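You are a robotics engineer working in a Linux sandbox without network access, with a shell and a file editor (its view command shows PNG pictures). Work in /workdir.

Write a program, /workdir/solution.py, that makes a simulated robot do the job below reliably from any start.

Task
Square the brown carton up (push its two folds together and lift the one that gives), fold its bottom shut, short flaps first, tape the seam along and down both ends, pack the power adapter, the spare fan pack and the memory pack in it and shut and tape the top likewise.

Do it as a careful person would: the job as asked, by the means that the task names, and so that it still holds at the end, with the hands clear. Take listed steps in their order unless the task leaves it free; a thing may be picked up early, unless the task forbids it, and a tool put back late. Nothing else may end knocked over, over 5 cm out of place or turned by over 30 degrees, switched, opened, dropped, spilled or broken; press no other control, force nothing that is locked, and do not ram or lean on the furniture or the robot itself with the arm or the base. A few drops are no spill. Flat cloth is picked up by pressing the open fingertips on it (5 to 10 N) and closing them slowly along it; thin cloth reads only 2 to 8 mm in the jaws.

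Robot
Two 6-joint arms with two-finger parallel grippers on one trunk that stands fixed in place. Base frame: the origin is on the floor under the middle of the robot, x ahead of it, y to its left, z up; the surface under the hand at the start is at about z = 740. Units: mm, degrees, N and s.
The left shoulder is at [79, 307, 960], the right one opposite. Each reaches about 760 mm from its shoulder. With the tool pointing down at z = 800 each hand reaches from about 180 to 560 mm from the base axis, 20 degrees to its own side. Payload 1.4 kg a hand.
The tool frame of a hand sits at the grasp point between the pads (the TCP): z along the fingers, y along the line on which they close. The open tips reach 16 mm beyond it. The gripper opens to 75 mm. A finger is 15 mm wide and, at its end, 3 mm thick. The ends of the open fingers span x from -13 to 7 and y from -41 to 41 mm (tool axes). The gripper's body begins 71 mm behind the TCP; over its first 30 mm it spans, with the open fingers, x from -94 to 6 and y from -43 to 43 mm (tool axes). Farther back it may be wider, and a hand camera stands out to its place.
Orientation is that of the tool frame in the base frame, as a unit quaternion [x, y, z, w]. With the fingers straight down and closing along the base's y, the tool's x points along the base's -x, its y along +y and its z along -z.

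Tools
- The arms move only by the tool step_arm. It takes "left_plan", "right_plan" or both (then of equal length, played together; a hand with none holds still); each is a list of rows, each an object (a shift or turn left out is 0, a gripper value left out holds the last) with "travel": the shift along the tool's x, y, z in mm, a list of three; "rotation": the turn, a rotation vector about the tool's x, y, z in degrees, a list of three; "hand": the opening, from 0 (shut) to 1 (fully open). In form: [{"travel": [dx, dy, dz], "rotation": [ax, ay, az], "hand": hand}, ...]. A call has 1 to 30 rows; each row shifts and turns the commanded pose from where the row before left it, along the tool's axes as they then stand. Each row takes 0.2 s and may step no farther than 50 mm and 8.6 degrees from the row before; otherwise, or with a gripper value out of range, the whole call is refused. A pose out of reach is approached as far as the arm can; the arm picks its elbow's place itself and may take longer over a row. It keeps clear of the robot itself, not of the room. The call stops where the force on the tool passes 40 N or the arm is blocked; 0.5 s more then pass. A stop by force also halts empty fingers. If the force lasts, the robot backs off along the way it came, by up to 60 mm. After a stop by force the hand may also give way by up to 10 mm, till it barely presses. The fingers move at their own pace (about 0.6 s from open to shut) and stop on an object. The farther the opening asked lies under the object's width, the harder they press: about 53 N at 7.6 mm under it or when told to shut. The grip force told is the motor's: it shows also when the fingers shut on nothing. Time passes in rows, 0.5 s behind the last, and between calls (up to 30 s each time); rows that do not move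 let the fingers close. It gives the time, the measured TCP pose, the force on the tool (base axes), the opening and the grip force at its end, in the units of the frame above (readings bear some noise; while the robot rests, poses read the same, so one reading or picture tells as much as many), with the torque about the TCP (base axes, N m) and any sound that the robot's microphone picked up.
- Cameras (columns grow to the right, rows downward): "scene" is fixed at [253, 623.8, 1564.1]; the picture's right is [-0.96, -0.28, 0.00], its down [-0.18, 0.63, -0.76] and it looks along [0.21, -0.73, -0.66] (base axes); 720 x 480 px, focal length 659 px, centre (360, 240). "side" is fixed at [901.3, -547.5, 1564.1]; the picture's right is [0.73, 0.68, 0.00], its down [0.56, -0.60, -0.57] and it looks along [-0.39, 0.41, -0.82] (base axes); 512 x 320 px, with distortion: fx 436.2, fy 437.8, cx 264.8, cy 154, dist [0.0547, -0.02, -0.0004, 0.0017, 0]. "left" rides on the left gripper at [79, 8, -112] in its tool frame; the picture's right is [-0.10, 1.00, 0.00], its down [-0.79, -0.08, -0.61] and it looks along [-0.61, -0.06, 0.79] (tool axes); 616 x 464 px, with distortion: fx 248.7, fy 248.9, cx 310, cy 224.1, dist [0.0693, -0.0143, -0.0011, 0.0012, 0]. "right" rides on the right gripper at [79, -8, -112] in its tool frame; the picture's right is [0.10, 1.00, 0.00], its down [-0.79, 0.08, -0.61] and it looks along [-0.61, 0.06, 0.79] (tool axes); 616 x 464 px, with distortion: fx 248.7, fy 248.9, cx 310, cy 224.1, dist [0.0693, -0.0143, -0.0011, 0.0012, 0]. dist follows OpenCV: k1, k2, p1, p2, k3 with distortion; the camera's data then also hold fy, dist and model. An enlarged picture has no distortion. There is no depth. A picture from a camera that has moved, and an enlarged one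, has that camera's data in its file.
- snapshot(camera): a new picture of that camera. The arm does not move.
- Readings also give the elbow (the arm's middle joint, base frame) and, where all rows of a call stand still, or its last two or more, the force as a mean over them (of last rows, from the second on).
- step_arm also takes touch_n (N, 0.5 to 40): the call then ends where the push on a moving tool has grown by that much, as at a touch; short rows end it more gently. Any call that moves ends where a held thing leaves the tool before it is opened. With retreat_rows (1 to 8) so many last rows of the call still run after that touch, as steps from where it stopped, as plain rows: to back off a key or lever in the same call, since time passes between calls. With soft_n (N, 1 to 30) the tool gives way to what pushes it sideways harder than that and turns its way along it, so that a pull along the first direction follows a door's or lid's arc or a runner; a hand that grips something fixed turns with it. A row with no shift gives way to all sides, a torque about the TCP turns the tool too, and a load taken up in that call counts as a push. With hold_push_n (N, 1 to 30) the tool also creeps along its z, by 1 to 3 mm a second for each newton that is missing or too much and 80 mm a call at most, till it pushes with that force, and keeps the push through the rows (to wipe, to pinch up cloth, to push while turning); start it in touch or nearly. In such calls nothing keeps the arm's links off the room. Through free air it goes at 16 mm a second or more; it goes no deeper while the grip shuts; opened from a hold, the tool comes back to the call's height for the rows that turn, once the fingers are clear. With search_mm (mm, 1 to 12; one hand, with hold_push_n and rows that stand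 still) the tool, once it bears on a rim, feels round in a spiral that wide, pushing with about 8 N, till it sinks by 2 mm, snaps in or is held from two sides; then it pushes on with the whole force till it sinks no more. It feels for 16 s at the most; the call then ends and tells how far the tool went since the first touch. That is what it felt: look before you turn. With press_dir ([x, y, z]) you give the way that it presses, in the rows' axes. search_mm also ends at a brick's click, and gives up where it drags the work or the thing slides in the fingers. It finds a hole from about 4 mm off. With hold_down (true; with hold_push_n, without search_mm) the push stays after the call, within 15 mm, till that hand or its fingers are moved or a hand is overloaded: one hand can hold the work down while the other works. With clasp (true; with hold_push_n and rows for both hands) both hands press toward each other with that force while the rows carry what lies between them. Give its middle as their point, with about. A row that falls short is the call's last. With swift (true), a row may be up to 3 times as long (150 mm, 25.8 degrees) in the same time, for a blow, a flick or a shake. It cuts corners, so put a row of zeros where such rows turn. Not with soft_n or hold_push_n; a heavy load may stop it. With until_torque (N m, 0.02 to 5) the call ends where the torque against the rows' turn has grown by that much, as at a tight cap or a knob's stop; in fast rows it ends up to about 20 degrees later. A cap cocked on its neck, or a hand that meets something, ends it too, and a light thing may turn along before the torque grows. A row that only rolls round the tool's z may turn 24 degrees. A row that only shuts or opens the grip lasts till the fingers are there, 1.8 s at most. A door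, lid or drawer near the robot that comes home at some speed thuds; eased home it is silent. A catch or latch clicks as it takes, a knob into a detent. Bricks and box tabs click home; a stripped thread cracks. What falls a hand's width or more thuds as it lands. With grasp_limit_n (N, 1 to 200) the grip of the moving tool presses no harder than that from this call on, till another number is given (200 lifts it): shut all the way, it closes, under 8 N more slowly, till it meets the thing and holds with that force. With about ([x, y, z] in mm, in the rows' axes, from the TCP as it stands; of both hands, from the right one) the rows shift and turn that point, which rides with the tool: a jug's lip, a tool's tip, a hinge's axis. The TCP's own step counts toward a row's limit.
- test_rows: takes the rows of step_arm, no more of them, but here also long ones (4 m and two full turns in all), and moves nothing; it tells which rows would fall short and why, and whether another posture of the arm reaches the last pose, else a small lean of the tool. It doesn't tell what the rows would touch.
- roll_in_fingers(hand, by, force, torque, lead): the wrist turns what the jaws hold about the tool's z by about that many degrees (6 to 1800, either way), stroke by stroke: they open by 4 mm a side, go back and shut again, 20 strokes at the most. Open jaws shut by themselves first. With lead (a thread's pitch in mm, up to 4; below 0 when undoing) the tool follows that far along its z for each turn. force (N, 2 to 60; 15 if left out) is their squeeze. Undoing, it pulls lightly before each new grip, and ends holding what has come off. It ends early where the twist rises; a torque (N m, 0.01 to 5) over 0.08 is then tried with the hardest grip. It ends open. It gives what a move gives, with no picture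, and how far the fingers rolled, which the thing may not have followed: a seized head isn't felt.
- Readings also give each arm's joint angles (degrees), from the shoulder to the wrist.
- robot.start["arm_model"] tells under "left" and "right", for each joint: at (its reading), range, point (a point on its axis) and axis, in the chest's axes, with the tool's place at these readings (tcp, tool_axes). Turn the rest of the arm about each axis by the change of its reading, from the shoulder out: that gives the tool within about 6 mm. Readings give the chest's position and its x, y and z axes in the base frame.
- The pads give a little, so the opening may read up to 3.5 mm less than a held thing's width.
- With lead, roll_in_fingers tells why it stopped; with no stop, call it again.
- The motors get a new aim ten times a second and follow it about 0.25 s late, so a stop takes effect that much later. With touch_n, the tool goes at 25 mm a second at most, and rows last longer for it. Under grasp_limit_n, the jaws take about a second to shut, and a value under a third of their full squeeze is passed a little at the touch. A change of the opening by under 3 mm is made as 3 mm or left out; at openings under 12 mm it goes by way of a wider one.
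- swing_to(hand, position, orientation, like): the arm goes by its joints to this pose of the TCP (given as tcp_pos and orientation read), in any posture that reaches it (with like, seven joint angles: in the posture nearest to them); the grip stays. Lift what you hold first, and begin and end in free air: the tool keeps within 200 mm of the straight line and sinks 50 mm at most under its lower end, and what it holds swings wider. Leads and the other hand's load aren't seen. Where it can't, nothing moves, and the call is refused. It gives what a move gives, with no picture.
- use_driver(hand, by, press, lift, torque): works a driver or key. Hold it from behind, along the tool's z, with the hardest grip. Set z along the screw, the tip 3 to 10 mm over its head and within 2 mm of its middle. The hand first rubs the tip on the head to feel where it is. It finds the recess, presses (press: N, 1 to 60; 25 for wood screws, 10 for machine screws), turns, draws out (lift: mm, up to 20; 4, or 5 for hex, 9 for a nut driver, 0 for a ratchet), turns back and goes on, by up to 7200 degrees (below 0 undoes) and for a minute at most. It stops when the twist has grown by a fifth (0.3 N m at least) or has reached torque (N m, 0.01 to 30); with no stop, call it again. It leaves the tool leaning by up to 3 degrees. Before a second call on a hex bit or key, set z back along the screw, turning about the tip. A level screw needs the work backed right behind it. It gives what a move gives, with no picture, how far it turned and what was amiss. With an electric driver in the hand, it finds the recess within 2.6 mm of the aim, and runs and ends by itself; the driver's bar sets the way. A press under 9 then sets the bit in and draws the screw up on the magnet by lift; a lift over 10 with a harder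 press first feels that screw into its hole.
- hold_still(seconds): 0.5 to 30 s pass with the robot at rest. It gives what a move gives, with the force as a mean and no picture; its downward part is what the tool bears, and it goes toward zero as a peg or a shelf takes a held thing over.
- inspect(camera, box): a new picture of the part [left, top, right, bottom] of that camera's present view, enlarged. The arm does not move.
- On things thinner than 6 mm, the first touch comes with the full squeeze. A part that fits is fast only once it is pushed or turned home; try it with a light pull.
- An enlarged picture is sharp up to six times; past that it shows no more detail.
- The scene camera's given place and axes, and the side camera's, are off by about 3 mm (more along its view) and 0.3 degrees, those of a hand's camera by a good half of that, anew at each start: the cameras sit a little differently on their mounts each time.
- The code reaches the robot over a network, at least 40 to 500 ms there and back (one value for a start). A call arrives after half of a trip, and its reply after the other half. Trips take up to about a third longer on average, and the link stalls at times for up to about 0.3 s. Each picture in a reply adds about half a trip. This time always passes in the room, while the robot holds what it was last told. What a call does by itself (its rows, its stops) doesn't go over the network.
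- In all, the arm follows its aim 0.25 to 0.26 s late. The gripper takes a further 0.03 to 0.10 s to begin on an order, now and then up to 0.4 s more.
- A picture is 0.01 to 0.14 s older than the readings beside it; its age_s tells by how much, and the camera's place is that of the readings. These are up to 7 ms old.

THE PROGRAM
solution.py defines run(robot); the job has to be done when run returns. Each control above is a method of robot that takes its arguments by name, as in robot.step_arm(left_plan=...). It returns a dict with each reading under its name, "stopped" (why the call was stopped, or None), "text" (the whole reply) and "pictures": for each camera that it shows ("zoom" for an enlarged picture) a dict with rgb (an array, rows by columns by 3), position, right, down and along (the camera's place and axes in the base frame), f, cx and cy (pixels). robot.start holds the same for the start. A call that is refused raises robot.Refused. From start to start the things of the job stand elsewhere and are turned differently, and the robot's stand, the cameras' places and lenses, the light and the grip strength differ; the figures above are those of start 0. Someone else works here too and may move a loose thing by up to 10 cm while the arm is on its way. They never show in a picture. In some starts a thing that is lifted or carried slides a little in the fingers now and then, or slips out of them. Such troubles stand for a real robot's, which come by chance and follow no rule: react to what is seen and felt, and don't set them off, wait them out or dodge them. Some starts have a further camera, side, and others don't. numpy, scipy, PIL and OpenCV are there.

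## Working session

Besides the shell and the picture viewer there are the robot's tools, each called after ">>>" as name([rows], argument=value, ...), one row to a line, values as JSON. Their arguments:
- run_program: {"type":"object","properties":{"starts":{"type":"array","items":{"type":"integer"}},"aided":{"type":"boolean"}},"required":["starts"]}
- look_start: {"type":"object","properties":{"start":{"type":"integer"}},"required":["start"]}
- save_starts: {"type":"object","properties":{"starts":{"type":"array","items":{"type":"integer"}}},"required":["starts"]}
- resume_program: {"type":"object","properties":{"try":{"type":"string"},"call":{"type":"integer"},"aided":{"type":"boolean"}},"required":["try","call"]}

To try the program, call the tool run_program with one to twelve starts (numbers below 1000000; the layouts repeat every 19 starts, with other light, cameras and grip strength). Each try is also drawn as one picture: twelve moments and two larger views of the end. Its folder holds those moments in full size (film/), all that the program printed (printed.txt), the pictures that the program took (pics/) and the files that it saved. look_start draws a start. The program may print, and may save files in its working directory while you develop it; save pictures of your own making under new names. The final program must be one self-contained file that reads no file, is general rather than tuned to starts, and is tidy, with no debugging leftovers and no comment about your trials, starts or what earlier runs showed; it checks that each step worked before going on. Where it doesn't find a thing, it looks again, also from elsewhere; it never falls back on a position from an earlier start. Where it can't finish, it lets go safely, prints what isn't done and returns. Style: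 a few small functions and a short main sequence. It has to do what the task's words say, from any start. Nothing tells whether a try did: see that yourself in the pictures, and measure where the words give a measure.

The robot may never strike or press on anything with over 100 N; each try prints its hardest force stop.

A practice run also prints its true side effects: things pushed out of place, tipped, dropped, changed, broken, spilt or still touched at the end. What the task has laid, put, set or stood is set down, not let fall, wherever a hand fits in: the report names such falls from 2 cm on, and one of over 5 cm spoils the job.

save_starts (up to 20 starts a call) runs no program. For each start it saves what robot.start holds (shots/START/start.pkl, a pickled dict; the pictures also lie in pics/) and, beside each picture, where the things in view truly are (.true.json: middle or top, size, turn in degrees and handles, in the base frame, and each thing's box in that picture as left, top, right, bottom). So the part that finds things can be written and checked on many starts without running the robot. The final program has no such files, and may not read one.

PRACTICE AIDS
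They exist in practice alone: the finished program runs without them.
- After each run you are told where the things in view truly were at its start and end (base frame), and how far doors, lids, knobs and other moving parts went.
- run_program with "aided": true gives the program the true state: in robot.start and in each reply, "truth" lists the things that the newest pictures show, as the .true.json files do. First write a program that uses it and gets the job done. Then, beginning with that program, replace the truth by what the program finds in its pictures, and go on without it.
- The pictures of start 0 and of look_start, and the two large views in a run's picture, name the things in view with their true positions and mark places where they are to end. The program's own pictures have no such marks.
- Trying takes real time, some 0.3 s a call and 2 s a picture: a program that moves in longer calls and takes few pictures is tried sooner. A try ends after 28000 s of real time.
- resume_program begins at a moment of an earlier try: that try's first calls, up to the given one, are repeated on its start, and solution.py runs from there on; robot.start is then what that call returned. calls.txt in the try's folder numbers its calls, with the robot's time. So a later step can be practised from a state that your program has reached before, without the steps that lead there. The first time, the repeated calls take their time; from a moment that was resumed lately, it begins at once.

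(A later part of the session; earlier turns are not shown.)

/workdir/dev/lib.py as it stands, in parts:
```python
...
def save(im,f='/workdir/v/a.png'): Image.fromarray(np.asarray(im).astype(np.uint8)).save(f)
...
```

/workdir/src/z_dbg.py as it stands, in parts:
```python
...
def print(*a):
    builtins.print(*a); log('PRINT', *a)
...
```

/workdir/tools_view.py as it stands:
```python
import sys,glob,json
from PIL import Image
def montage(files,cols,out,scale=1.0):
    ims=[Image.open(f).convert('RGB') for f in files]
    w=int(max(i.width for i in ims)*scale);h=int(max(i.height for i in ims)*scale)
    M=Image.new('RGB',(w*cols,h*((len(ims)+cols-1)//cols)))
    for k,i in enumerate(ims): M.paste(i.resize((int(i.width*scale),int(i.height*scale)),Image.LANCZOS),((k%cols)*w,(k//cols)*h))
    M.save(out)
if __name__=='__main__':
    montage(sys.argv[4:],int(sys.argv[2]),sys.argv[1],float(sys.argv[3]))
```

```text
truly, parts that move: brown carton left wall turns from 90 (shut) to 0 (open) degrees: 2 at the start, 2 to 135 on the way, 87.5 at the end; brown carton back wall turns from 90 (shut) to 0 (open) degrees: 178 at the start, 45 to 178 on the way, 92.5 at the end; brown carton front bottom flap turns from 90 (shut) to 0 (open) degrees: 0 at the start, -5.2 to 90.5 on the way, 90 at the end; brown carton left bottom flap turns from 90 (shut) to 0 (open) degrees: 0 at the start, 0 to 171.8 on the way, 94.3 at the end; brown carton back bottom flap turns from 90 (shut) to 0 (open) degrees: 0 at the start, -14 to 90.3 on the way, 90 at the end; brown carton front top flap turns from 90 (shut) to 0 (open) degrees: 0 at the start, -12.2 to 90.3 on the way, 90.3 at the end; brown carton left top flap turns from 90 (shut) to 0 (open) degrees: 0 at the start, 0 to 172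 on the way, 95.1 at the end; brown carton back top flap turns from 90 (shut) to 0 (open) degrees: 0 at the start, 0 to 90.5 on the way, 90.2 at the end
The carton is packed and taped.

start 136: the program ran to its end; ended at 1289 s after 586 calls; force stops 0; side effects: none; picture: runs/103_start136/film.png
truly, at the start (base frame, mm): brown carton middle [475.0, -74.0, 750.0], turned -90.0 degrees; power adapter middle [617.0, 122.0, 763.0], turned -73.0 degrees; brown carton inside top [436.0, -75.0, 826.0], turned -90.0 degrees; spare fan pack middle [390.0, 85.0, 761.0], turned 96.0 degrees; memory pack middle [596.0, 264.0, 758.0], turned 158.0 degrees; brown carton front bottom flap middle [391.0, -75.0, 750.0], turned to 0.0 degrees (shut 90.0, open 0.0); brown carton left bottom flap middle [395.0, -40.0, 756.0], turned to 0.0 degrees (shut 90.0, open 0.0); brown carton back bottom flap middle [393.0, -225.0, 759.0], turned to 0.0 degrees (shut 90.0, open 0.0); brown carton left wall middle [475.0, -39.0, 756.0], turned to 2.0 degrees (shut 90.0, open 0.0); brown carton right bottom flap middle [397.0, -260.0, 752.0], turned to -0.0 degrees (shut 90.0, open 0.0); brown carton back wall middle [476.0, -224.0, 759.0], turned to 178.0 degrees (shut 90.0, open 0.0); grey work board middle [506.0, -149.0, 744.0], turned -90.0 degrees; brown carton right wall middle [477.0, -259.0, 752.0], turned to 2.0 degrees (shut 90.0, open 0.0); brown carton left top flap middle [555.0, -38.0, 756.0], turned to 0.0 degrees (shut 90.0, open 0.0); brown carton front top flap middle [559.0, -74.0, 750.0], turned to 0.0 degrees (shut 90.0, open 0.0); brown carton back top flap middle [560.0, -223.0, 759.0], turned to 0.0 degrees (shut 90.0, open 0.0)
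truly, at the end (base frame, mm): brown carton middle [496.0, -62.0, 795.0], turned -47.0 degrees; power adapter middle [438.0, -174.0, 770.0], turned -137.0 degrees; brown carton inside top [440.0, -114.0, 756.0], turned -47.0 degrees; spare fan pack middle [508.0, -139.0, 768.0], turned 42.0 degrees; memory pack middle [496.0, -144.0, 791.0], turned 42.0 degrees; brown carton back wall middle [385.0, -168.0, 795.0], turned to 91.1 degrees (shut 90.0, open 0.0); brown carton back top flap middle [413.0, -142.0, 841.0], turned to 90.3 degrees (shut 90.0, open 0.0); red tape gun middle [505.0, -461.0, 777.0], turned 6.0 degrees; brown carton right top flap middle [490.0, -169.0, 837.0], turned to 90.0 degrees (shut 90.0, open 0.0); brown carton right wall middle [516.0, -197.0, 795.0], turned to 88.9 degrees (shut 90.0, open 0.0); brown carton back bottom flap middle [413.0, -142.0, 750.0], turned to 90.0 degrees (shut 90.0, open 0.0); brown carton left top flap middle [391.0, -60.0, 836.0], turned to 91.2 degrees (shut 90.0, open 0.0); brown carton front top flap middle [468.0, -88.0, 841.0], turned to 90.3 degrees (shut 90.0, open 0.0); grey work board middle [507.0, -150.0, 744.0], turned -90.0 degrees; brown carton left wall middle [365.0, -33.0, 795.0], turned to 88.9 degrees (shut 90.0, open 0.0); brown carton left bottom flap middle [391.0, -60.0, 754.0], turned to 90.5 degrees (shut 90.0, open 0.0)
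truly, parts that move: brown carton front bottom flap turns from 90 (shut) to 0 (open) degrees: 0 at the start, -3.2 to 90.5 on the way, 90 at the end; brown carton left bottom flap turns from 90 (shut) to 0 (open) degrees: 0 at the start, 0 to 172 on the way, 90.5 at the end; brown carton back bottom flap turns from 90 (shut) to 0 (open) degrees: 0 at the start, -15.7 to 90.3 on the way, 90 at the end; brown carton left wall turns from 90 (shut) to 0 (open) degrees: 2 at the start, 2 to 135 on the way, 88.9 at the end; brown carton right bottom flap turns from 90 (shut) to 0 (open) degrees: -0 at the start, -0 to 99.4 on the way, 89.7 at the end; brown carton back wall turns from 90 (shut) to 0 (open) degrees: 178 at the start, 45 to 178 on the way, 91.1 at the end; brown carton right wall turns from 90 (shut) to 0 (open) degrees: 2 at the start, 2 to 135 on the way, 88.9 at the end; brown carton left top flap turns from 90 (shut) to 0 (open) degrees: 0 at the start, 0 to 171 on the way, 91.2 at the end
Trouble: the memory pack slipped out of the left hand.
The carton is packed and taped.

start 137: the program ran to its end; ended at 1483 s after 654 calls; force stops 0; side effects: none; picture: runs/103_start137/film.png
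truly, at the start (base frame, mm): brown carton middle [430.0, -105.0, 750.0], turned -90.0 degrees; power adapter middle [544.0, 69.0, 763.0], turned -1.0 degrees; brown carton inside top [390.0, -105.0, 826.0], turned -90.0 degrees; spare fan pack middle [401.0, 140.0, 761.0], turned 161.0 degrees; memory pack middle [487.0, 242.0, 758.0], turned -82.0 degrees; brown carton left bottom flap middle [350.0, -70.0, 756.0], turned to 0.0 degrees (shut 90.0, open 0.0); brown carton front bottom flap middle [346.0, -105.0, 750.0], turned to 0.0 degrees (shut 90.0, open 0.0); brown carton left wall middle [430.0, -70.0, 756.0], turned to 2.0 degrees (shut 90.0, open 0.0); brown carton back bottom flap middle [346.0, -255.0, 759.0], turned to 0.0 degrees (shut 90.0, open 0.0); grey work board middle [460.0, -180.0, 744.0], turned -90.0 degrees; brown carton back wall middle [430.0, -255.0, 759.0], turned to 178.0 degrees (shut 90.0, open 0.0); brown carton right bottom flap middle [350.0, -290.0, 752.0], turned to -0.0 degrees (shut 90.0, open 0.0); brown carton left top flap middle [510.0, -70.0, 756.0], turned to 0.0 degrees (shut 90.0, open 0.0); brown carton front top flap middle [514.0, -105.0, 750.0], turned to 0.0 degrees (shut 90.0, open 0.0); brown carton right wall middle [430.0, -290.0, 752.0], turned to 2.0 degrees (shut 90.0, open 0.0); brown carton back top flap middle [514.0, -255.0, 759.0], turned to 0.0 degrees (shut 90.0, open 0.0)
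truly, at the end (base frame, mm): brown carton middle [479.0, -65.0, 795.0], turned -48.0 degrees; power adapter middle [423.0, -181.0, 770.0], turned 45.0 degrees; brown carton inside top [422.0, -117.0, 756.0], turned -48.0 degrees; spare fan pack middle [490.0, -141.0, 768.0], turned -137.0 degrees; memory pack middle [476.0, -142.0, 791.0], turned -138.0 degrees; red tape gun middle [462.0, -487.0, 777.0], turned 7.0 degrees; brown carton back wall middle [366.0, -169.0, 795.0], turned to 90.5 degrees (shut 90.0, open 0.0); brown carton back top flap middle [395.0, -144.0, 841.0], turned to 90.2 degrees (shut 90.0, open 0.0); brown carton right top flap middle [472.0, -172.0, 837.0], turned to 89.9 degrees (shut 90.0, open 0.0); brown carton right wall middle [498.0, -200.0, 795.0], turned to 89.5 degrees (shut 90.0, open 0.0); brown carton back bottom flap middle [395.0, -144.0, 750.0], turned to 90.0 degrees (shut 90.0, open 0.0); grey work board middle [461.0, -181.0, 744.0], turned -90.0 degrees; brown carton front top flap middle [451.0, -91.0, 841.0], turned to 90.3 degrees (shut 90.0, open 0.0); brown carton left top flap middle [373.0, -63.0, 837.0], turned to 90.0 degrees (shut 90.0, open 0.0); brown carton left wall middle [347.0, -35.0, 795.0], turned to 89.5 degrees (shut 90.0, open 0.0); brown carton left bottom flap middle [373.0, -63.0, 753.0], turned to 89.7 degrees (shut 90.0, open 0.0)
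truly, parts that move: brown carton left bottom flap turns from 90 (shut) to 0 (open) degrees: 0 at the start, 0 to 170.3 on the way, 89.7 at the end; brown carton front bottom flap turns from 90 (shut) to 0 (open) degrees: 0 at the start, -4 to 90.4 on the way, 90 at the end; brown carton left wall turns from 90 (shut) to 0 (open) degrees: 2 at the start, 2 to 135 on the way, 89.5 at the end; brown carton back bottom flap turns from 90 (shut) to 0 (open) degrees: 0 at the start, -16.4 to 90.3 on the way, 90 at the end; brown carton back wall turns from 90 (shut) to 0 (open) degrees: 178 at the start, 45 to 178 on the way, 90.5 at the end; brown carton right bottom flap turns from 90 (shut) to 0 (open) degrees: -0 at the start, -0 to 98.5 on the way, 89.7 at the end; brown carton left top flap turns from 90 (shut) to 0 (open) degrees: 0 at the start, 0 to 172 on the way, 90 at the end; brown carton front top flap turns from 90 (shut) to 0 (open) degrees: 0 at the start, -9.4 to 90.3 on the way, 90.3 at the end
Trouble: the power adapter slipped out of the left hand.
Trouble: the tape gun slipped out of the right hand.
Trouble: the tape gun slipped out of the right hand.
The carton is packed and taped.

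start 138: the program ran to its end; ended at 1150 s after 552 calls; force stops 0; side effects: none; picture: runs/103_start138/film.png
truly, at the start (base frame, mm): brown carton middle [468.0, -107.0, 750.0], turned -90.0 degrees; power adapter middle [589.0, 81.0, 763.0], turned -87.0 degrees; brown carton inside top [429.0, -107.0, 826.0], turned -90.0 degrees; spare fan pack middle [471.0, 53.0, 761.0], turned -75.0 degrees; memory pack middle [544.0, 207.0, 758.0], turned 148.0 degrees; brown carton back bottom flap middle [385.0, -257.0, 759.0], turned to 0.0 degrees (shut 90.0, open 0.0); brown carton front bottom flap middle [384.0, -107.0, 750.0], turned to 0.0 degrees (shut 90.0, open 0.0); brown carton left bottom flap middle [388.0, -72.0, 756.0], turned to 0.0 degrees (shut 90.0, open 0.0); brown carton back wall middle [469.0, -257.0, 759.0], turned to 178.0 degrees (shut 90.0, open 0.0); brown carton left wall middle [468.0, -72.0, 756.0], turned to 2.0 degrees (shut 90.0, open 0.0); grey work board middle [499.0, -182.0, 744.0], turned -90.0 degrees; brown carton back top flap middle [553.0, -256.0, 759.0], turned to 0.0 degrees (shut 90.0, open 0.0); brown carton front top flap middle [552.0, -107.0, 750.0], turned to 0.0 degrees (shut 90.0, open 0.0); brown carton left top flap middle [548.0, -71.0, 756.0], turned to 0.0 degrees (shut 90.0, open 0.0); red tape gun middle [496.0, -490.0, 777.0], turned 6.0 degrees
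truly, at the end (base frame, mm): brown carton middle [486.0, -62.0, 795.0], turned -48.0 degrees; power adapter middle [424.0, -175.0, 770.0], turned -136.0 degrees; brown carton inside top [429.0, -114.0, 756.0], turned -48.0 degrees; spare fan pack middle [491.0, -137.0, 768.0], turned -139.0 degrees; memory pack middle [481.0, -141.0, 791.0], turned 42.0 degrees; brown carton back wall middle [374.0, -168.0, 795.0], turned to 91.1 degrees (shut 90.0, open 0.0); brown carton back top flap middle [402.0, -142.0, 841.0], turned to 90.3 degrees (shut 90.0, open 0.0); red tape gun middle [498.0, -490.0, 777.0], turned 7.0 degrees; brown carton right top flap middle [479.0, -170.0, 837.0], turned to 90.0 degrees (shut 90.0, open 0.0); brown carton right wall middle [505.0, -198.0, 795.0], turned to 88.9 degrees (shut 90.0, open 0.0); brown carton back bottom flap middle [402.0, -142.0, 750.0], turned to 90.0 degrees (shut 90.0, open 0.0); brown carton left top flap middle [381.0, -60.0, 836.0], turned to 91.6 degrees (shut 90.0, open 0.0); brown carton front top flap middle [458.0, -88.0, 841.0], turned to 90.3 degrees (shut 90.0, open 0.0); grey work board middle [499.0, -182.0, 744.0], turned -90.0 degrees; brown carton left wall middle [354.0, -33.0, 795.0], turned to 88.9 degrees (shut 90.0, open 0.0); brown carton left bottom flap middle [381.0, -60.0, 754.0], turned to 91.2 degrees (shut 90.0, open 0.0)
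truly, parts that move: brown carton back bottom flap turns from 90 (shut) to 0 (open) degrees: 0 at the start, -11.5 to 90.3 on the way, 90 at the end; brown carton front bottom flap turns from 90 (shut) to 0 (open) degrees: 0 at the start, -3.9 to 90.5 on the way, 90 at the end; brown carton left bottom flap turns from 90 (shut) to 0 (open) degrees: 0 at the start, 0 to 172 on the way, 91.2 at the end; brown carton back wall turns from 90 (shut) to 0 (open) degrees: 178 at the start, 45 to 178 on the way, 91.1 at the end; brown carton left wall turns from 90 (shut) to 0 (open) degrees: 2 at the start, 2 to 135 on the way, 88.9 at the end; brown carton back top flap turns from 90 (shut) to 0 (open) degrees: 0 at the start, -0.1 to 90.5 on the way, 90.3 at the end; brown carton front top flap turns from 90 (shut) to 0 (open) degrees: 0 at the start, -10.1 to 90.3 on the way, 90.3 at the end; brown carton left top flap turns from 90 (shut) to 0 (open) degrees: 0 at the start, 0 to 169 on the way, 91.6 at the end
Trouble: the tape gun slipped out of the right hand.
The carton is packed and taped.

start 139: the program ran to its end; ended at 1261 s after 530 calls; force stops 0; side effects: none; picture: runs/103_start139/film.png
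truly, at the start (base frame, mm): brown carton middle [380.0, -255.0, 750.0], turned -90.0 degrees; power adapter middle [502.0, -68.0, 763.0], turned -87.0 degrees; brown carton inside top [340.0, -255.0, 826.0], turned -90.0 degrees; spare fan pack middle [301.0, -81.0, 761.0], turned 83.0 degrees; memory pack middle [468.0, 81.0, 758.0], turned -47.0 degrees; brown carton front bottom flap middle [296.0, -255.0, 750.0], turned to 0.0 degrees (shut 90.0, open 0.0); brown carton left bottom flap middle [300.0, -220.0, 756.0], turned to 0.0 degrees (shut 90.0, open 0.0); brown carton back bottom flap middle [296.0, -405.0, 759.0], turned to 0.0 degrees (shut 90.0, open 0.0); brown carton left wall middle [380.0, -220.0, 756.0], turned to 2.0 degrees (shut 90.0, open 0.0); brown carton back wall middle [380.0, -405.0, 759.0], turned to 178.0 degrees (shut 90.0, open 0.0); brown carton right bottom flap middle [300.0, -440.0, 752.0], turned to -0.0 degrees (shut 90.0, open 0.0); grey work board middle [410.0, -330.0, 744.0], turned -90.0 degrees; brown carton right wall middle [380.0, -440.0, 752.0], turned to 2.0 degrees (shut 90.0, open 0.0); brown carton left top flap middle [460.0, -220.0, 756.0], turned to 0.0 degrees (shut 90.0, open 0.0); brown carton front top flap middle [464.0, -255.0, 750.0], turned to 0.0 degrees (shut 90.0, open 0.0); brown carton back top flap middle [464.0, -405.0, 759.0], turned to 0.0 degrees (shut 90.0, open 0.0)
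truly, at the end (base frame, mm): brown carton middle [482.0, -107.0, 795.0], turned -47.0 degrees; power adapter middle [422.0, -224.0, 770.0], turned -135.0 degrees; brown carton inside top [426.0, -160.0, 756.0], turned -47.0 degrees; spare fan pack middle [491.0, -182.0, 768.0], turned 43.0 degrees; memory pack middle [480.0, -185.0, 791.0], turned -136.0 degrees; brown carton back wall middle [370.0, -213.0, 795.0], turned to 90.5 degrees (shut 90.0, open 0.0); brown carton back top flap middle [398.0, -187.0, 841.0], turned to 90.2 degrees (shut 90.0, open 0.0); grey work board middle [411.0, -330.0, 744.0], turned -90.0 degrees; brown carton right top flap middle [476.0, -214.0, 837.0], turned to 90.0 degrees (shut 90.0, open 0.0); brown carton right wall middle [502.0, -242.0, 795.0], turned to 89.5 degrees (shut 90.0, open 0.0); brown carton back bottom flap middle [398.0, -187.0, 750.0], turned to 90.0 degrees (shut 90.0, open 0.0); brown carton left top flap middle [376.0, -106.0, 836.0], turned to 91.5 degrees (shut 90.0, open 0.0); brown carton front top flap middle [454.0, -133.0, 841.0], turned to 90.3 degrees (shut 90.0, open 0.0); red tape gun middle [406.0, -645.0, 777.0], turned 5.0 degrees; brown carton left wall middle [350.0, -78.0, 795.0], turned to 89.5 degrees (shut 90.0, open 0.0); brown carton left bottom flap middle [376.0, -106.0, 754.0], turned to 90.0 degrees (shut 90.0, open 0.0)
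truly, parts that move: brown carton front bottom flap turns from 90 (shut) to 0 (open) degrees: 0 at the start, -5.4 to 90.5 on the way, 90 at the end; brown carton left bottom flap turns from 90 (shut) to 0 (open) degrees: 0 at the start, 0 to 170.2 on the way, 90 at the end; brown carton back bottom flap turns from 90 (shut) to 0 (open) degrees: 0 at the start, -14.8 to 90.3 on the way, 90 at the end; brown carton left wall turns from 90 (shut) to 0 (open) degrees: 2 at the start, 2 to 135 on the way, 89.5 at the end; brown carton back wall turns from 90 (shut) to 0 (open) degrees: 178 at the start, 45 to 178 on the way, 90.5 at the end; brown carton right bottom flap turns from 90 (shut) to 0 (open) degrees: -0 at the start, -0 to 99.1 on the way, 89.7 at the end; brown carton right wall turns from 90 (shut) to 0 (open) degrees: 2 at the start, 2 to 135 on the way, 89.5 at the end; brown carton left top flap turns from 90 (shut) to 0 (open) degrees: 0 at the start, 0 to 169.5 on the way, 91.5 at the end
The carton is packed and taped.

start 140: the program ran to its end; ended at 1185 s after 496 calls; force stops 0; side effects: none; picture: runs/103_start140/film.png
truly, at the start (base frame, mm): brown carton middle [391.0, -60.0, 750.0], turned -105.0 degrees; power adapter middle [506.0, 168.0, 763.0], turned -148.0 degrees; brown carton inside top [352.0, -50.0, 826.0], turned -105.0 degrees; spare fan pack middle [297.0, 154.0, 761.0], turned 53.0 degrees; memory pack middle [388.0, 223.0, 758.0], turned -179.0 degrees; brown carton front bottom flap middle [310.0, -39.0, 750.0], turned to 0.0 degrees (shut 90.0, open 0.0); brown carton left bottom flap middle [322.0, -6.0, 756.0], turned to 0.0 degrees (shut 90.0, open 0.0); brown carton back bottom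 flap middle [271.0, -184.0, 759.0], turned to 0.0 degrees (shut 90.0, open 0.0); brown carton left wall middle [400.0, -26.0, 756.0], turned to 2.0 degrees (shut 90.0, open 0.0); brown carton right bottom flap middle [266.0, -219.0, 752.0], turned to -0.0 degrees (shut 90.0, open 0.0); brown carton back wall middle [352.0, -205.0, 759.0], turned to 178.0 degrees (shut 90.0, open 0.0); grey work board middle [402.0, -121.0, 744.0], turned -90.0 degrees; brown carton right wall middle [343.0, -239.0, 752.0], turned to 2.0 degrees (shut 90.0, open 0.0); brown carton left top flap middle [477.0, -47.0, 756.0], turned to 0.0 degrees (shut 90.0, open 0.0); brown carton front top flap middle [472.0, -82.0, 750.0], turned to 0.0 degrees (shut 90.0, open 0.0); brown carton back top flap middle [433.0, -227.0, 759.0], turned to 0.0 degrees (shut 90.0, open 0.0)
truly, at the end (base frame, mm): brown carton middle [479.0, -63.0, 795.0], turned -48.0 degrees; power adapter middle [423.0, -180.0, 770.0], turned -137.0 degrees; brown carton inside top [422.0, -115.0, 756.0], turned -48.0 degrees; spare fan pack middle [490.0, -136.0, 768.0], turned 43.0 degrees; memory pack middle [479.0, -142.0, 791.0], turned -137.0 degrees; red tape gun middle [396.0, -431.0, 777.0], turned 6.0 degrees; brown carton back wall middle [369.0, -170.0, 795.0], turned to 92.0 degrees (shut 90.0, open 0.0); brown carton back top flap middle [397.0, -145.0, 841.0], turned to 90.2 degrees (shut 90.0, open 0.0); brown carton right top flap middle [473.0, -172.0, 837.0], turned to 90.0 degrees (shut 90.0, open 0.0); brown carton right wall middle [499.0, -199.0, 795.0], turned to 88.0 degrees (shut 90.0, open 0.0); brown carton back bottom flap middle [397.0, -145.0, 750.0], turned to 90.0 degrees (shut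 90.0, open 0.0); brown carton front top flap middle [451.0, -89.0, 841.0], turned to 90.3 degrees (shut 90.0, open 0.0); brown carton left top flap middle [375.0, -61.0, 834.0], turned to 94.3 degrees (shut 90.0, open 0.0); grey work board middle [402.0, -121.0, 744.0], turned -90.0 degrees; brown carton left wall middle [348.0, -34.0, 795.0], turned to 88.0 degrees (shut 90.0, open 0.0); brown carton left bottom flap middle [375.0, -62.0, 755.0], turned to 92.2 degrees (shut 90.0, open 0.0)
truly, parts that move: brown carton front bottom flap turns from 90 (shut) to 0 (open) degrees: 0 at the start, -6 to 90.5 on the way, 90 at the end; brown carton left bottom flap turns from 90 (shut) to 0 (open) degrees: 0 at the start, 0 to 172 on the way, 92.2 at the end; brown carton back bottom flap turns from 90 (shut) to 0 (open) degrees: 0 at the start, -14.9 to 90.3 on the way, 90 at the end; brown carton left wall turns from 90 (shut) to 0 (open) degrees: 2 at the start, 2 to 135 on the way, 88 at the end; brown carton right bottom flap turns from 90 (shut) to 0 (open) degrees: -0 at the start, -0 to 99.2 on the way, 89.7 at the end; brown carton back wall turns from 90 (shut) to 0 (open) degrees: 178 at the start, 45 to 178 on the way, 92 at the end; brown carton right wall turns from 90 (shut) to 0 (open) degrees: 2 at the start, 2 to 135 on the way, 88 at the end; brown carton left top flap turns from 90 (shut) to 0 (open) degrees: 0 at the start, 0 to 172 on the way, 94.3 at the end
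The carton is packed and taped.

start 141: the program ran to its end; ended at 1164 s after 497 calls; force stops 0; side effects: none; picture: runs/103_start141/film.png
truly, at the start (base frame, mm): brown carton middle [380.0, -255.0, 750.0], turned -90.0 degrees; power adapter middle [502.0, -68.0, 763.0], turned -87.0 degrees; brown carton inside top [340.0, -255.0, 826.0], turned -90.0 degrees; spare fan pack middle [357.0, -94.0, 761.0], turned 87.0 degrees; memory pack middle [350.0, 10.0, 758.0], turned 171.0 degrees; brown carton front bottom flap middle [296.0, -255.0, 750.0], turned to 0.0 degrees (shut 90.0, open 0.0); brown carton back bottom flap middle [296.0, -405.0, 759.0], turned to 0.0 degrees (shut 90.0, open 0.0); brown carton left bottom flap middle [300.0, -220.0, 756.0], turned to 0.0 degrees (shut 90.0, open 0.0); brown carton back wall middle [380.0, -405.0, 759.0], turned to 178.0 degrees (shut 90.0, open 0.0); brown carton left wall middle [380.0, -220.0, 756.0], turned to 2.0 degrees (shut 90.0, open 0.0); grey work board middle [410.0, -330.0, 744.0], turned -90.0 degrees; brown carton front top flap middle [464.0, -255.0, 750.0], turned to 0.0 degrees (shut 90.0, open 0.0); brown carton left top flap middle [460.0, -220.0, 756.0], turned to 0.0 degrees (shut 90.0, open 0.0); brown carton back top flap middle [464.0, -405.0, 759.0], turned to 0.0 degrees (shut 90.0, open 0.0); red tape gun middle [406.0, -638.0, 777.0], turned 6.0 degrees
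truly, at the end (base frame, mm): brown carton middle [474.0, -103.0, 795.0], turned -47.0 degrees; power adapter middle [416.0, -219.0, 770.0], turned 42.0 degrees; brown carton inside top [417.0, -155.0, 756.0], turned -47.0 degrees; spare fan pack middle [484.0, -181.0, 768.0], turned 43.0 degrees; memory pack middle [469.0, -182.0, 791.0], turned -138.0 degrees; brown carton back top flap middle [391.0, -183.0, 841.0], turned to 90.2 degrees (shut 90.0, open 0.0); brown carton back wall middle [363.0, -209.0, 795.0], turned to 91.1 degrees (shut 90.0, open 0.0); grey work board middle [411.0, -331.0, 744.0], turned -90.0 degrees; brown carton right top flap middle [468.0, -211.0, 837.0], turned to 90.0 degrees (shut 90.0, open 0.0); brown carton right wall middle [494.0, -238.0, 795.0], turned to 88.9 degrees (shut 90.0, open 0.0); brown carton back bottom flap middle [391.0, -183.0, 750.0], turned to 90.0 degrees (shut 90.0, open 0.0); red tape gun middle [403.0, -636.0, 777.0], turned 7.0 degrees; brown carton left top flap middle [368.0, -102.0, 835.0], turned to 93.0 degrees (shut 90.0, open 0.0); brown carton front top flap middle [446.0, -129.0, 841.0], turned to 90.3 degrees (shut 90.0, open 0.0); brown carton left wall middle [342.0, -74.0, 795.0], turned to 88.9 degrees (shut 90.0, open 0.0); brown carton left bottom flap middle [368.0, -101.0, 758.0], turned to 96.8 degrees (shut 90.0, open 0.0)
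truly, parts that move: brown carton front bottom flap turns from 90 (shut) to 0 (open) degrees: 0 at the start, -5.8 to 90.8 on the way, 90 at the end; brown carton back bottom flap turns from 90 (shut) to 0 (open) degrees: 0 at the start, -13.1 to 90.3 on the way, 90 at the end; brown carton left bottom flap turns from 90 (shut) to 0 (open) degrees: 0 at the start, 0 to 172 on the way, 96.8 at the end; brown carton back wall turns from 90 (shut) to 0 (open) degrees: 178 at the start, 45 to 178 on the way, 91.1 at the end; brown carton left wall turns from 90 (shut) to 0 (open) degrees: 2 at the start, 2 to 135 on the way, 88.9 at the end; brown carton front top flap turns from 90 (shut) to 0 (open) degrees: 0 at the start, -11.2 to 90.3 on the way, 90.3 at the end; brown carton left top flap turns from 90 (shut) to 0 (open) degrees: 0 at the start, 0 to 170.9 on the way, 93 at the end; brown carton back top flap turns from 90 (shut) to 0 (open) degrees: 0 at the start, 0 to 90.6 on the way, 90.2 at the end
The carton is packed and taped.

start 142: the program ran to its end; ended at 2138 s after 956 calls; force stops 0; side effects: none; picture: runs/103_start142/film.png
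truly, at the start (base frame, mm): brown carton middle [526.0, -183.0, 750.0], turned -90.0 degrees; power adapter middle [690.0, -16.0, 763.0], turned -9.0 degrees; brown carton inside top [486.0, -183.0, 826.0], turned -90.0 degrees; spare fan pack middle [429.0, -16.0, 761.0], turned -115.0 degrees; memory pack middle [677.0, 125.0, 758.0], turned -95.0 degrees; brown carton front bottom flap middle [442.0, -183.0, 750.0], turned to 0.0 degrees (shut 90.0, open 0.0); brown carton left bottom flap middle [446.0, -148.0, 756.0], turned to 0.0 degrees (shut 90.0, open 0.0); brown carton back bottom flap middle [443.0, -333.0, 759.0], turned to 0.0 degrees (shut 90.0, open 0.0); brown carton left wall middle [526.0, -148.0, 756.0], turned to 2.0 degrees (shut 90.0, open 0.0); brown carton back wall middle [526.0, -333.0, 759.0], turned to 178.0 degrees (shut 90.0, open 0.0); grey work board middle [556.0, -258.0, 744.0], turned -90.0 degrees; brown carton left top flap middle [606.0, -148.0, 756.0], turned to 0.0 degrees (shut 90.0, open 0.0); brown carton front top flap middle [610.0, -183.0, 750.0], turned to 0.0 degrees (shut 90.0, open 0.0); brown carton back top flap middle [610.0, -333.0, 759.0], turned to 0.0 degrees (shut 90.0, open 0.0)
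truly, at the end (base frame, mm): brown carton middle [541.0, -32.0, 795.0], turned -47.0 degrees; power adapter middle [487.0, -154.0, 770.0], turned 45.0 degrees; brown carton inside top [485.0, -85.0, 756.0], turned -47.0 degrees; spare fan pack middle [549.0, -106.0, 768.0], turned -137.0 degrees; memory pack middle [536.0, -109.0, 791.0], turned -138.0 degrees; brown carton back wall middle [433.0, -141.0, 795.0], turned to 92.1 degrees (shut 90.0, open 0.0); brown carton back top flap middle [461.0, -115.0, 841.0], turned to 90.2 degrees (shut 90.0, open 0.0); brown carton right top flap middle [536.0, -141.0, 837.0], turned to 90.0 degrees (shut 90.0, open 0.0); grey work board middle [557.0, -259.0, 744.0], turned -90.0 degrees; red tape gun middle [554.0, -568.0, 777.0], turned 6.0 degrees; brown carton right wall middle [564.0, -168.0, 795.0], turned to 87.9 degrees (shut 90.0, open 0.0); brown carton back bottom flap middle [461.0, -115.0, 750.0], turned to 90.0 degrees (shut 90.0, open 0.0); brown carton left top flap middle [437.0, -32.0, 836.0], turned to 91.5 degrees (shut 90.0, open 0.0); brown carton front top flap middle [513.0, -58.0, 841.0], turned to 90.3 degrees (shut 90.0, open 0.0)
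truly, parts that move: brown carton front bottom flap turns from 90 (shut) to 0 (open) degrees: 0 at the start, -0.1 to 90.4 on the way, 90 at the end; brown carton left bottom flap turns from 90 (shut) to 0 (open) degrees: 0 at the start, 0 to 167.6 on the way, 89.7 at the end; brown carton back bottom flap turns from 90 (shut) to 0 (open) degrees: 0 at the start, -12.6 to 90.3 on the way, 90 at the end; brown carton left wall turns from 90 (shut) to 0 (open) degrees: 2 at the start, 2 to 135 on the way, 87.9 at the end; brown carton back wall turns from 90 (shut) to 0 (open) degrees: 178 at the start, 45 to 178 on the way, 92.1 at the end; brown carton left top flap turns from 90 (shut) to 0 (open) degrees: 0 at the start, 0 to 172 on the way, 91.5 at the end; brown carton front top flap turns from 90 (shut) to 0 (open) degrees: 0 at the start, -8.8 to 90.3 on the way, 90.3 at the end; brown carton back top flap turns from 90 (shut) to 0 (open) degrees: 0 at the start, -0.2 to 90.5 on the way, 90.2 at the end
Trouble: the power adapter slipped out of the right hand.
Trouble: the power adapter lies where it cannot be gripped.
Trouble: the power adapter lies where it cannot be gripped.
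Trouble: the power adapter lies where it cannot be gripped.
Trouble: the power adapter lies where it cannot be gripped.
Trouble: the power adapter lies where it cannot be gripped.
The carton is packed and taped.
```

```bash
cd /workdir && ls runs/103_start133 runs/103_start133/film; ls runs/103_start133/pics | head; ls runs/103_start133/pics | wc -l; python3 -c "
from PIL import Image; print(Image.open('runs/103_start133/film.png').size)"
```

```text
runs/103_start133:
calls.txt
film
film.png
pics
printed.txt
solution.py

runs/103_start133/film:
00_0s.png
01_72s.png
02_144s.png
03_258s.png
04_416s.png
05_547s.png
06_672s.png
07_805s.png
08_959s.png
09_1061s.png
10_1162s.png
11_1278s.png
000_left.json
000_left.png
000_right.json
000_right.png
000_scene.json
000_scene.png
000_side.json
000_side.png
001_scene.json
001_scene.png
286
(1280, 1000)
```

View /workdir/runs/103_start142/film.png

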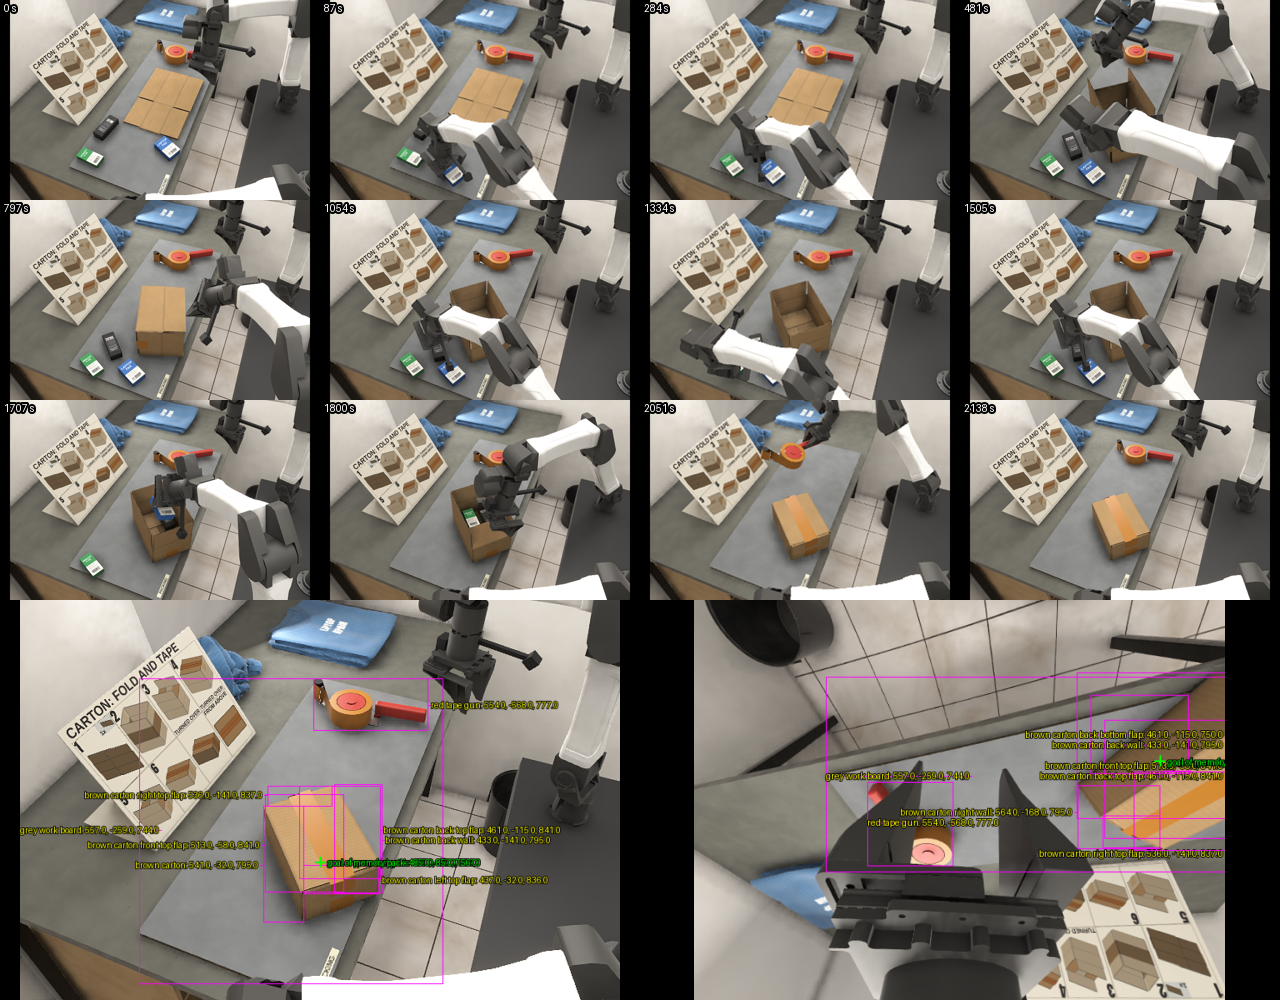

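```bash
cd /workdir && cat > dev/ends.py <<'EOF'
import sys,glob,os
from PIL import Image, ImageDraw
ds=sorted(glob.glob(f'/workdir/runs/{sys.argv[1]}_*'))
W,H=400,220
sheet=Image.new('RGB',(4*W,H*((len(ds)+1)//2)))
for k,d in enumerate(ds):
    ps=sorted(glob.glob(d+'/pics/*.png'))
    i=max(j for j,p in enumerate(ps) if p.endswith('left.png'))
    r=max(j for j,p in enumerate(ps[:i]) if p.endswith('right.png'))
    for c,j in enumerate((r,i)):
        im=Image.open(ps[j]).convert('RGB').crop((108,30,508,250))
        ImageDraw.Draw(im).text((4,4),d[-3:]+' '+os.path.basename(ps[j]),fill=(255,255,0))
        sheet.paste(im,((k%2*2+c)*W,k//2*H))
sheet.save('/workdir/v/a.png')
EOF
python3 dev/ends.py 103
```

```text
(no output)
```

View /workdir/v/a.png

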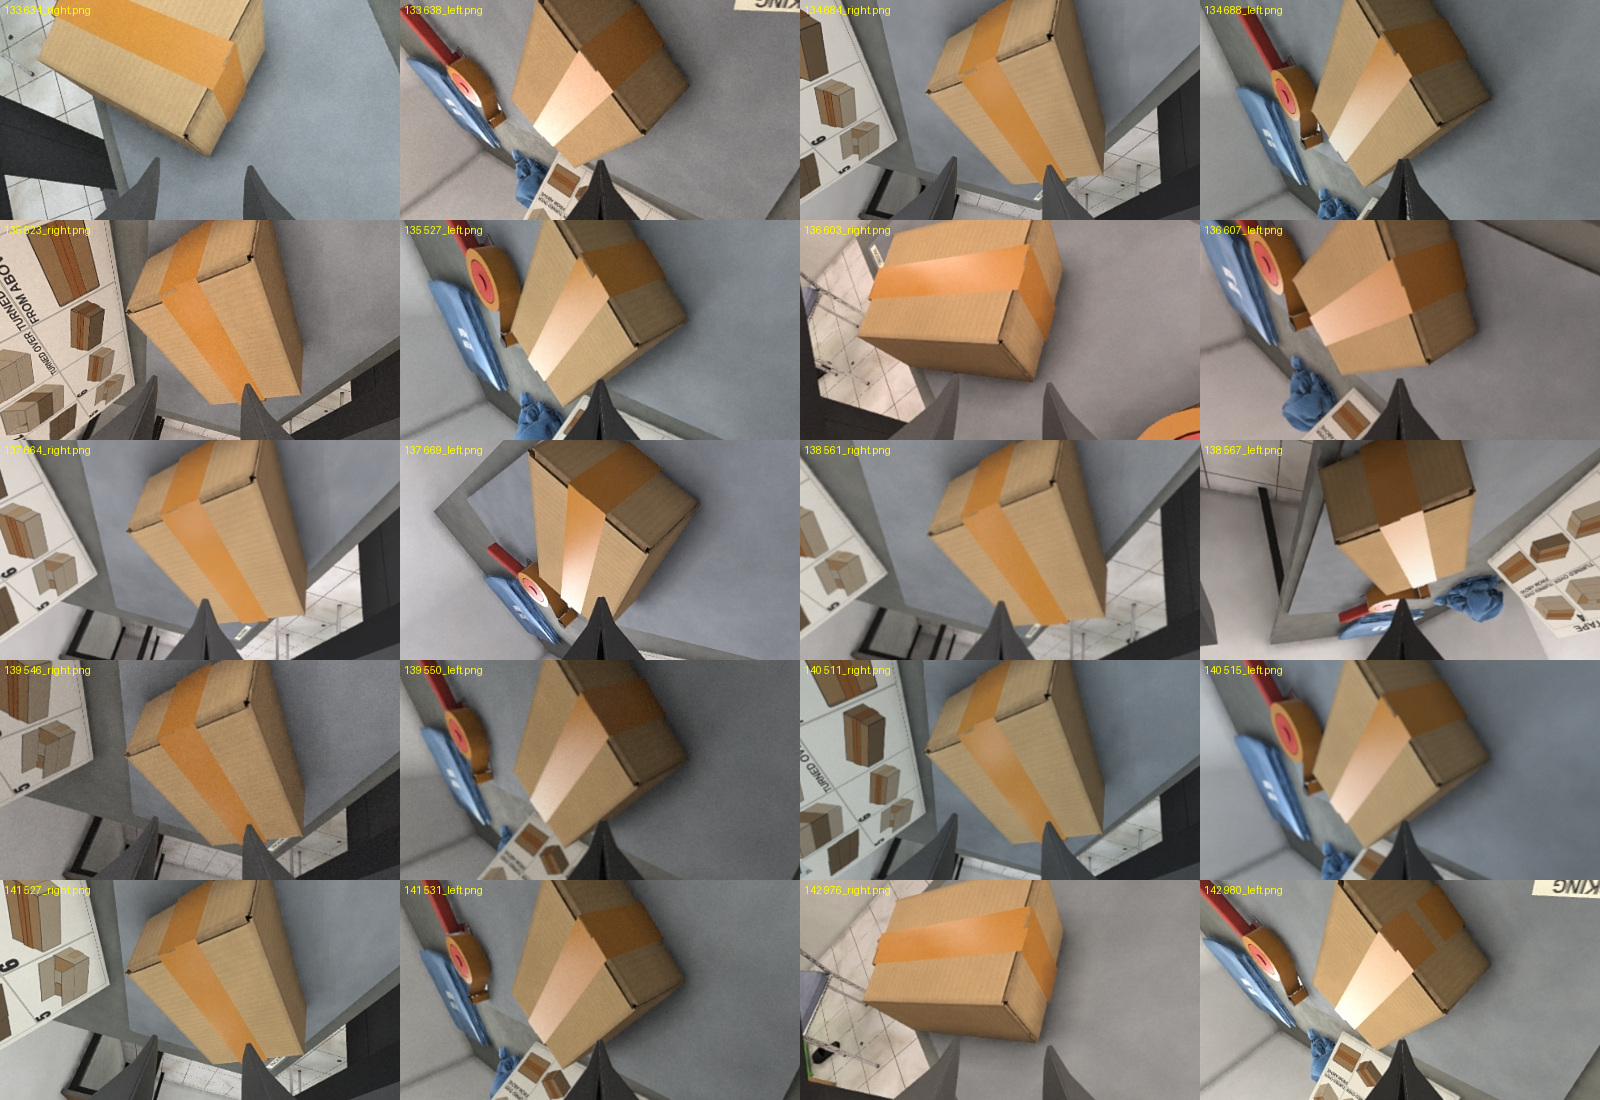

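```bash
cd /workdir && d=runs/103_start142; awk 'NR%1==0' $d/calls.txt | cut -c1-110 | sed -n '1,3p;395,470p'; ls $d/pics | grep png | wc -l
```

```text
1 0.1 s snapshot
2 2.2 s step_arm
3 3.1 s swing_to
395 861.0 s step_arm
396 864.7 s step_arm
397 866.3 s step_arm
398 867.4 s step_arm
399 869.1 s step_arm
400 870.4 s step_arm
401 871.9 s step_arm
402 873.3 s step_arm
403 875.2 s step_arm
404 877.0 s step_arm
405 878.1 s step_arm
406 879.0 s swing_to
407 884.4 s step_arm
408 884.6 s snapshot
409 890.5 s step_arm
410 890.7 s snapshot
411 891.1 s snapshot
412 897.9 s step_arm
413 898.1 s snapshot
414 904.2 s step_arm
415 905.3 s step_arm
416 907.0 s step_arm
417 911.0 s step_arm
418 912.5 s step_arm
419 914.1 s step_arm
420 915.9 s step_arm
421 917.2 s step_arm
422 918.7 s step_arm
423 919.6 s step_arm
424 921.5 s step_arm
425 923.2 s step_arm
426 924.4 s step_arm
427 925.2 s swing_to
428 930.9 s step_arm
429 931.1 s snapshot
430 937.1 s step_arm
431 937.3 s snapshot
432 937.8 s snapshot
433 943.6 s step_arm
434 943.8 s snapshot
435 949.8 s step_arm
436 950.9 s step_arm
437 952.6 s step_arm
438 956.5 s step_arm
439 958.0 s step_arm
440 959.6 s step_arm
441 961.0 s step_arm
442 962.3 s step_arm
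443 963.9 s step_arm
444 964.9 s step_arm
445 966.8 s step_arm
446 968.5 s step_arm
447 969.7 s step_arm
448 970.6 s swing_to
449 975.2 s step_arm
450 975.4 s snapshot
451 977.8 s step_arm
452 980.1 s step_arm
453 983.6 s step_arm
454 984.6 s swing_to
455 986.1 s step_arm
456 987.0 s swing_to
457 988.2 s step_arm
458 989.1 s swing_to
459 992.5 s step_arm
460 992.7 s snapshot
461 1001.5 s step_arm
462 1001.7 s snapshot
463 1008.2 s step_arm
464 1008.4 s snapshot
465 1008.9 s snapshot
466 1014.5 s step_arm
467 1014.7 s snapshot
468 1020.0 s step_arm
469 1021.1 s step_arm
470 1022.8 s step_arm
203
```

```bash
cd /workdir && d=runs/103_start142; ls $d/pics | grep png | tr '\n' ' ' | cut -c1-3000; python3 tools_view.py v/a.png 3 0.9 $d/film/02* $d/film/03* $d/film/04* $d/film/05* $d/film/06* $d/film/07*
```

```text
000_left.png 000_right.png 000_scene.png 000_side.png 001_scene.png 007_scene.png 009_right.png 012_right.png 014_right.png 017_right.png 019_right.png 025_left.png 027_left.png 031_left.png 033_left.png 036_left.png 038_left.png 041_left.png 047_scene.png 048_left.png 067_left.png 073_scene.png 074_right.png 094_left.png 097_left.png 099_left.png 100_scene.png 102_left.png 105_scene.png 106_left.png 118_left.png 120_left.png 124_scene.png 125_left.png 127_left.png 145_left.png 148_scene.png 149_left.png 166_left.png 168_left.png 170_scene.png 171_left.png 187_left.png 189_left.png 192_scene.png 193_left.png 209_left.png 212_scene.png 213_left.png 214_right.png 229_left.png 232_scene.png 233_left.png 239_left.png 246_left.png 248_left.png 252_scene.png 253_right.png 258_scene.png 259_right.png 268_scene.png 269_right.png 274_left.png 276_scene.png 277_right.png 297_left.png 301_right.png 303_scene.png 304_right.png 315_right.png 319_scene.png 320_right.png 329_scene.png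 330_left.png 331_right.png 332_right.png 383_left.png 385_right.png 389_left.png 394_left.png 397_scene.png 398_left.png 399_right.png 406_left.png 408_left.png 409_scene.png 411_left.png 413_scene.png 414_left.png 419_left.png 425_left.png 427_left.png 430_left.png 433_scene.png 434_left.png 436_left.png 452_left.png 454_scene.png 455_left.png 457_left.png 473_left.png 475_scene.png 476_left.png 478_left.png 494_left.png 505_left.png 507_left.png 509_scene.png 510_left.png 512_left.png 528_left.png 530_scene.png 531_left.png 533_left.png 549_left.png 551_scene.png 552_left.png 554_left.png 570_left.png 580_left.png 583_left.png 585_scene.png 586_left.png 588_left.png 604_left.png 606_scene.png 607_left.png 609_left.png 625_left.png 627_scene.png 628_left.png 630_left.png 646_left.png 656_left.png 658_left.png 661_left.png 663_scene.png 664_left.png 666_left.png 682_left.png 684_scene.png 685_left.png 687_left.png 703_left.png 705_scene.png 706_left.png 708_left.png 724_left.png 734_left.png 736_left.png 738_scene.png 739_left.png 741_left.png 757_left.png 759_scene.png 760_left.png 762_left.png 778_left.png 780_scene.png 781_left.png 783_left.png 799_left.png 801_scene.png 802_left.png 809_scene.png 810_left.png 817_left.png 819_left.png 821_scene.png 822_left.png 830_scene.png 831_left.png 838_left.png 840_left.png 842_scene.png 843_left.png 850_scene.png 851_left.png 858_left.png 862_scene.png 863_right.png 868_scene.png 869_right.png 878_scene.png 879_right.png 884_left.png 886_scene.png 887_right.png 905_left.png 909_right.png 911_scene.png 912_right.png 921_scene.png 922_left.png 923_right.png 924_right.png 974_left.png 976_right.png 980_left.png 984_right.png 986_scene.png 987_right.png 998_right.png 
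```

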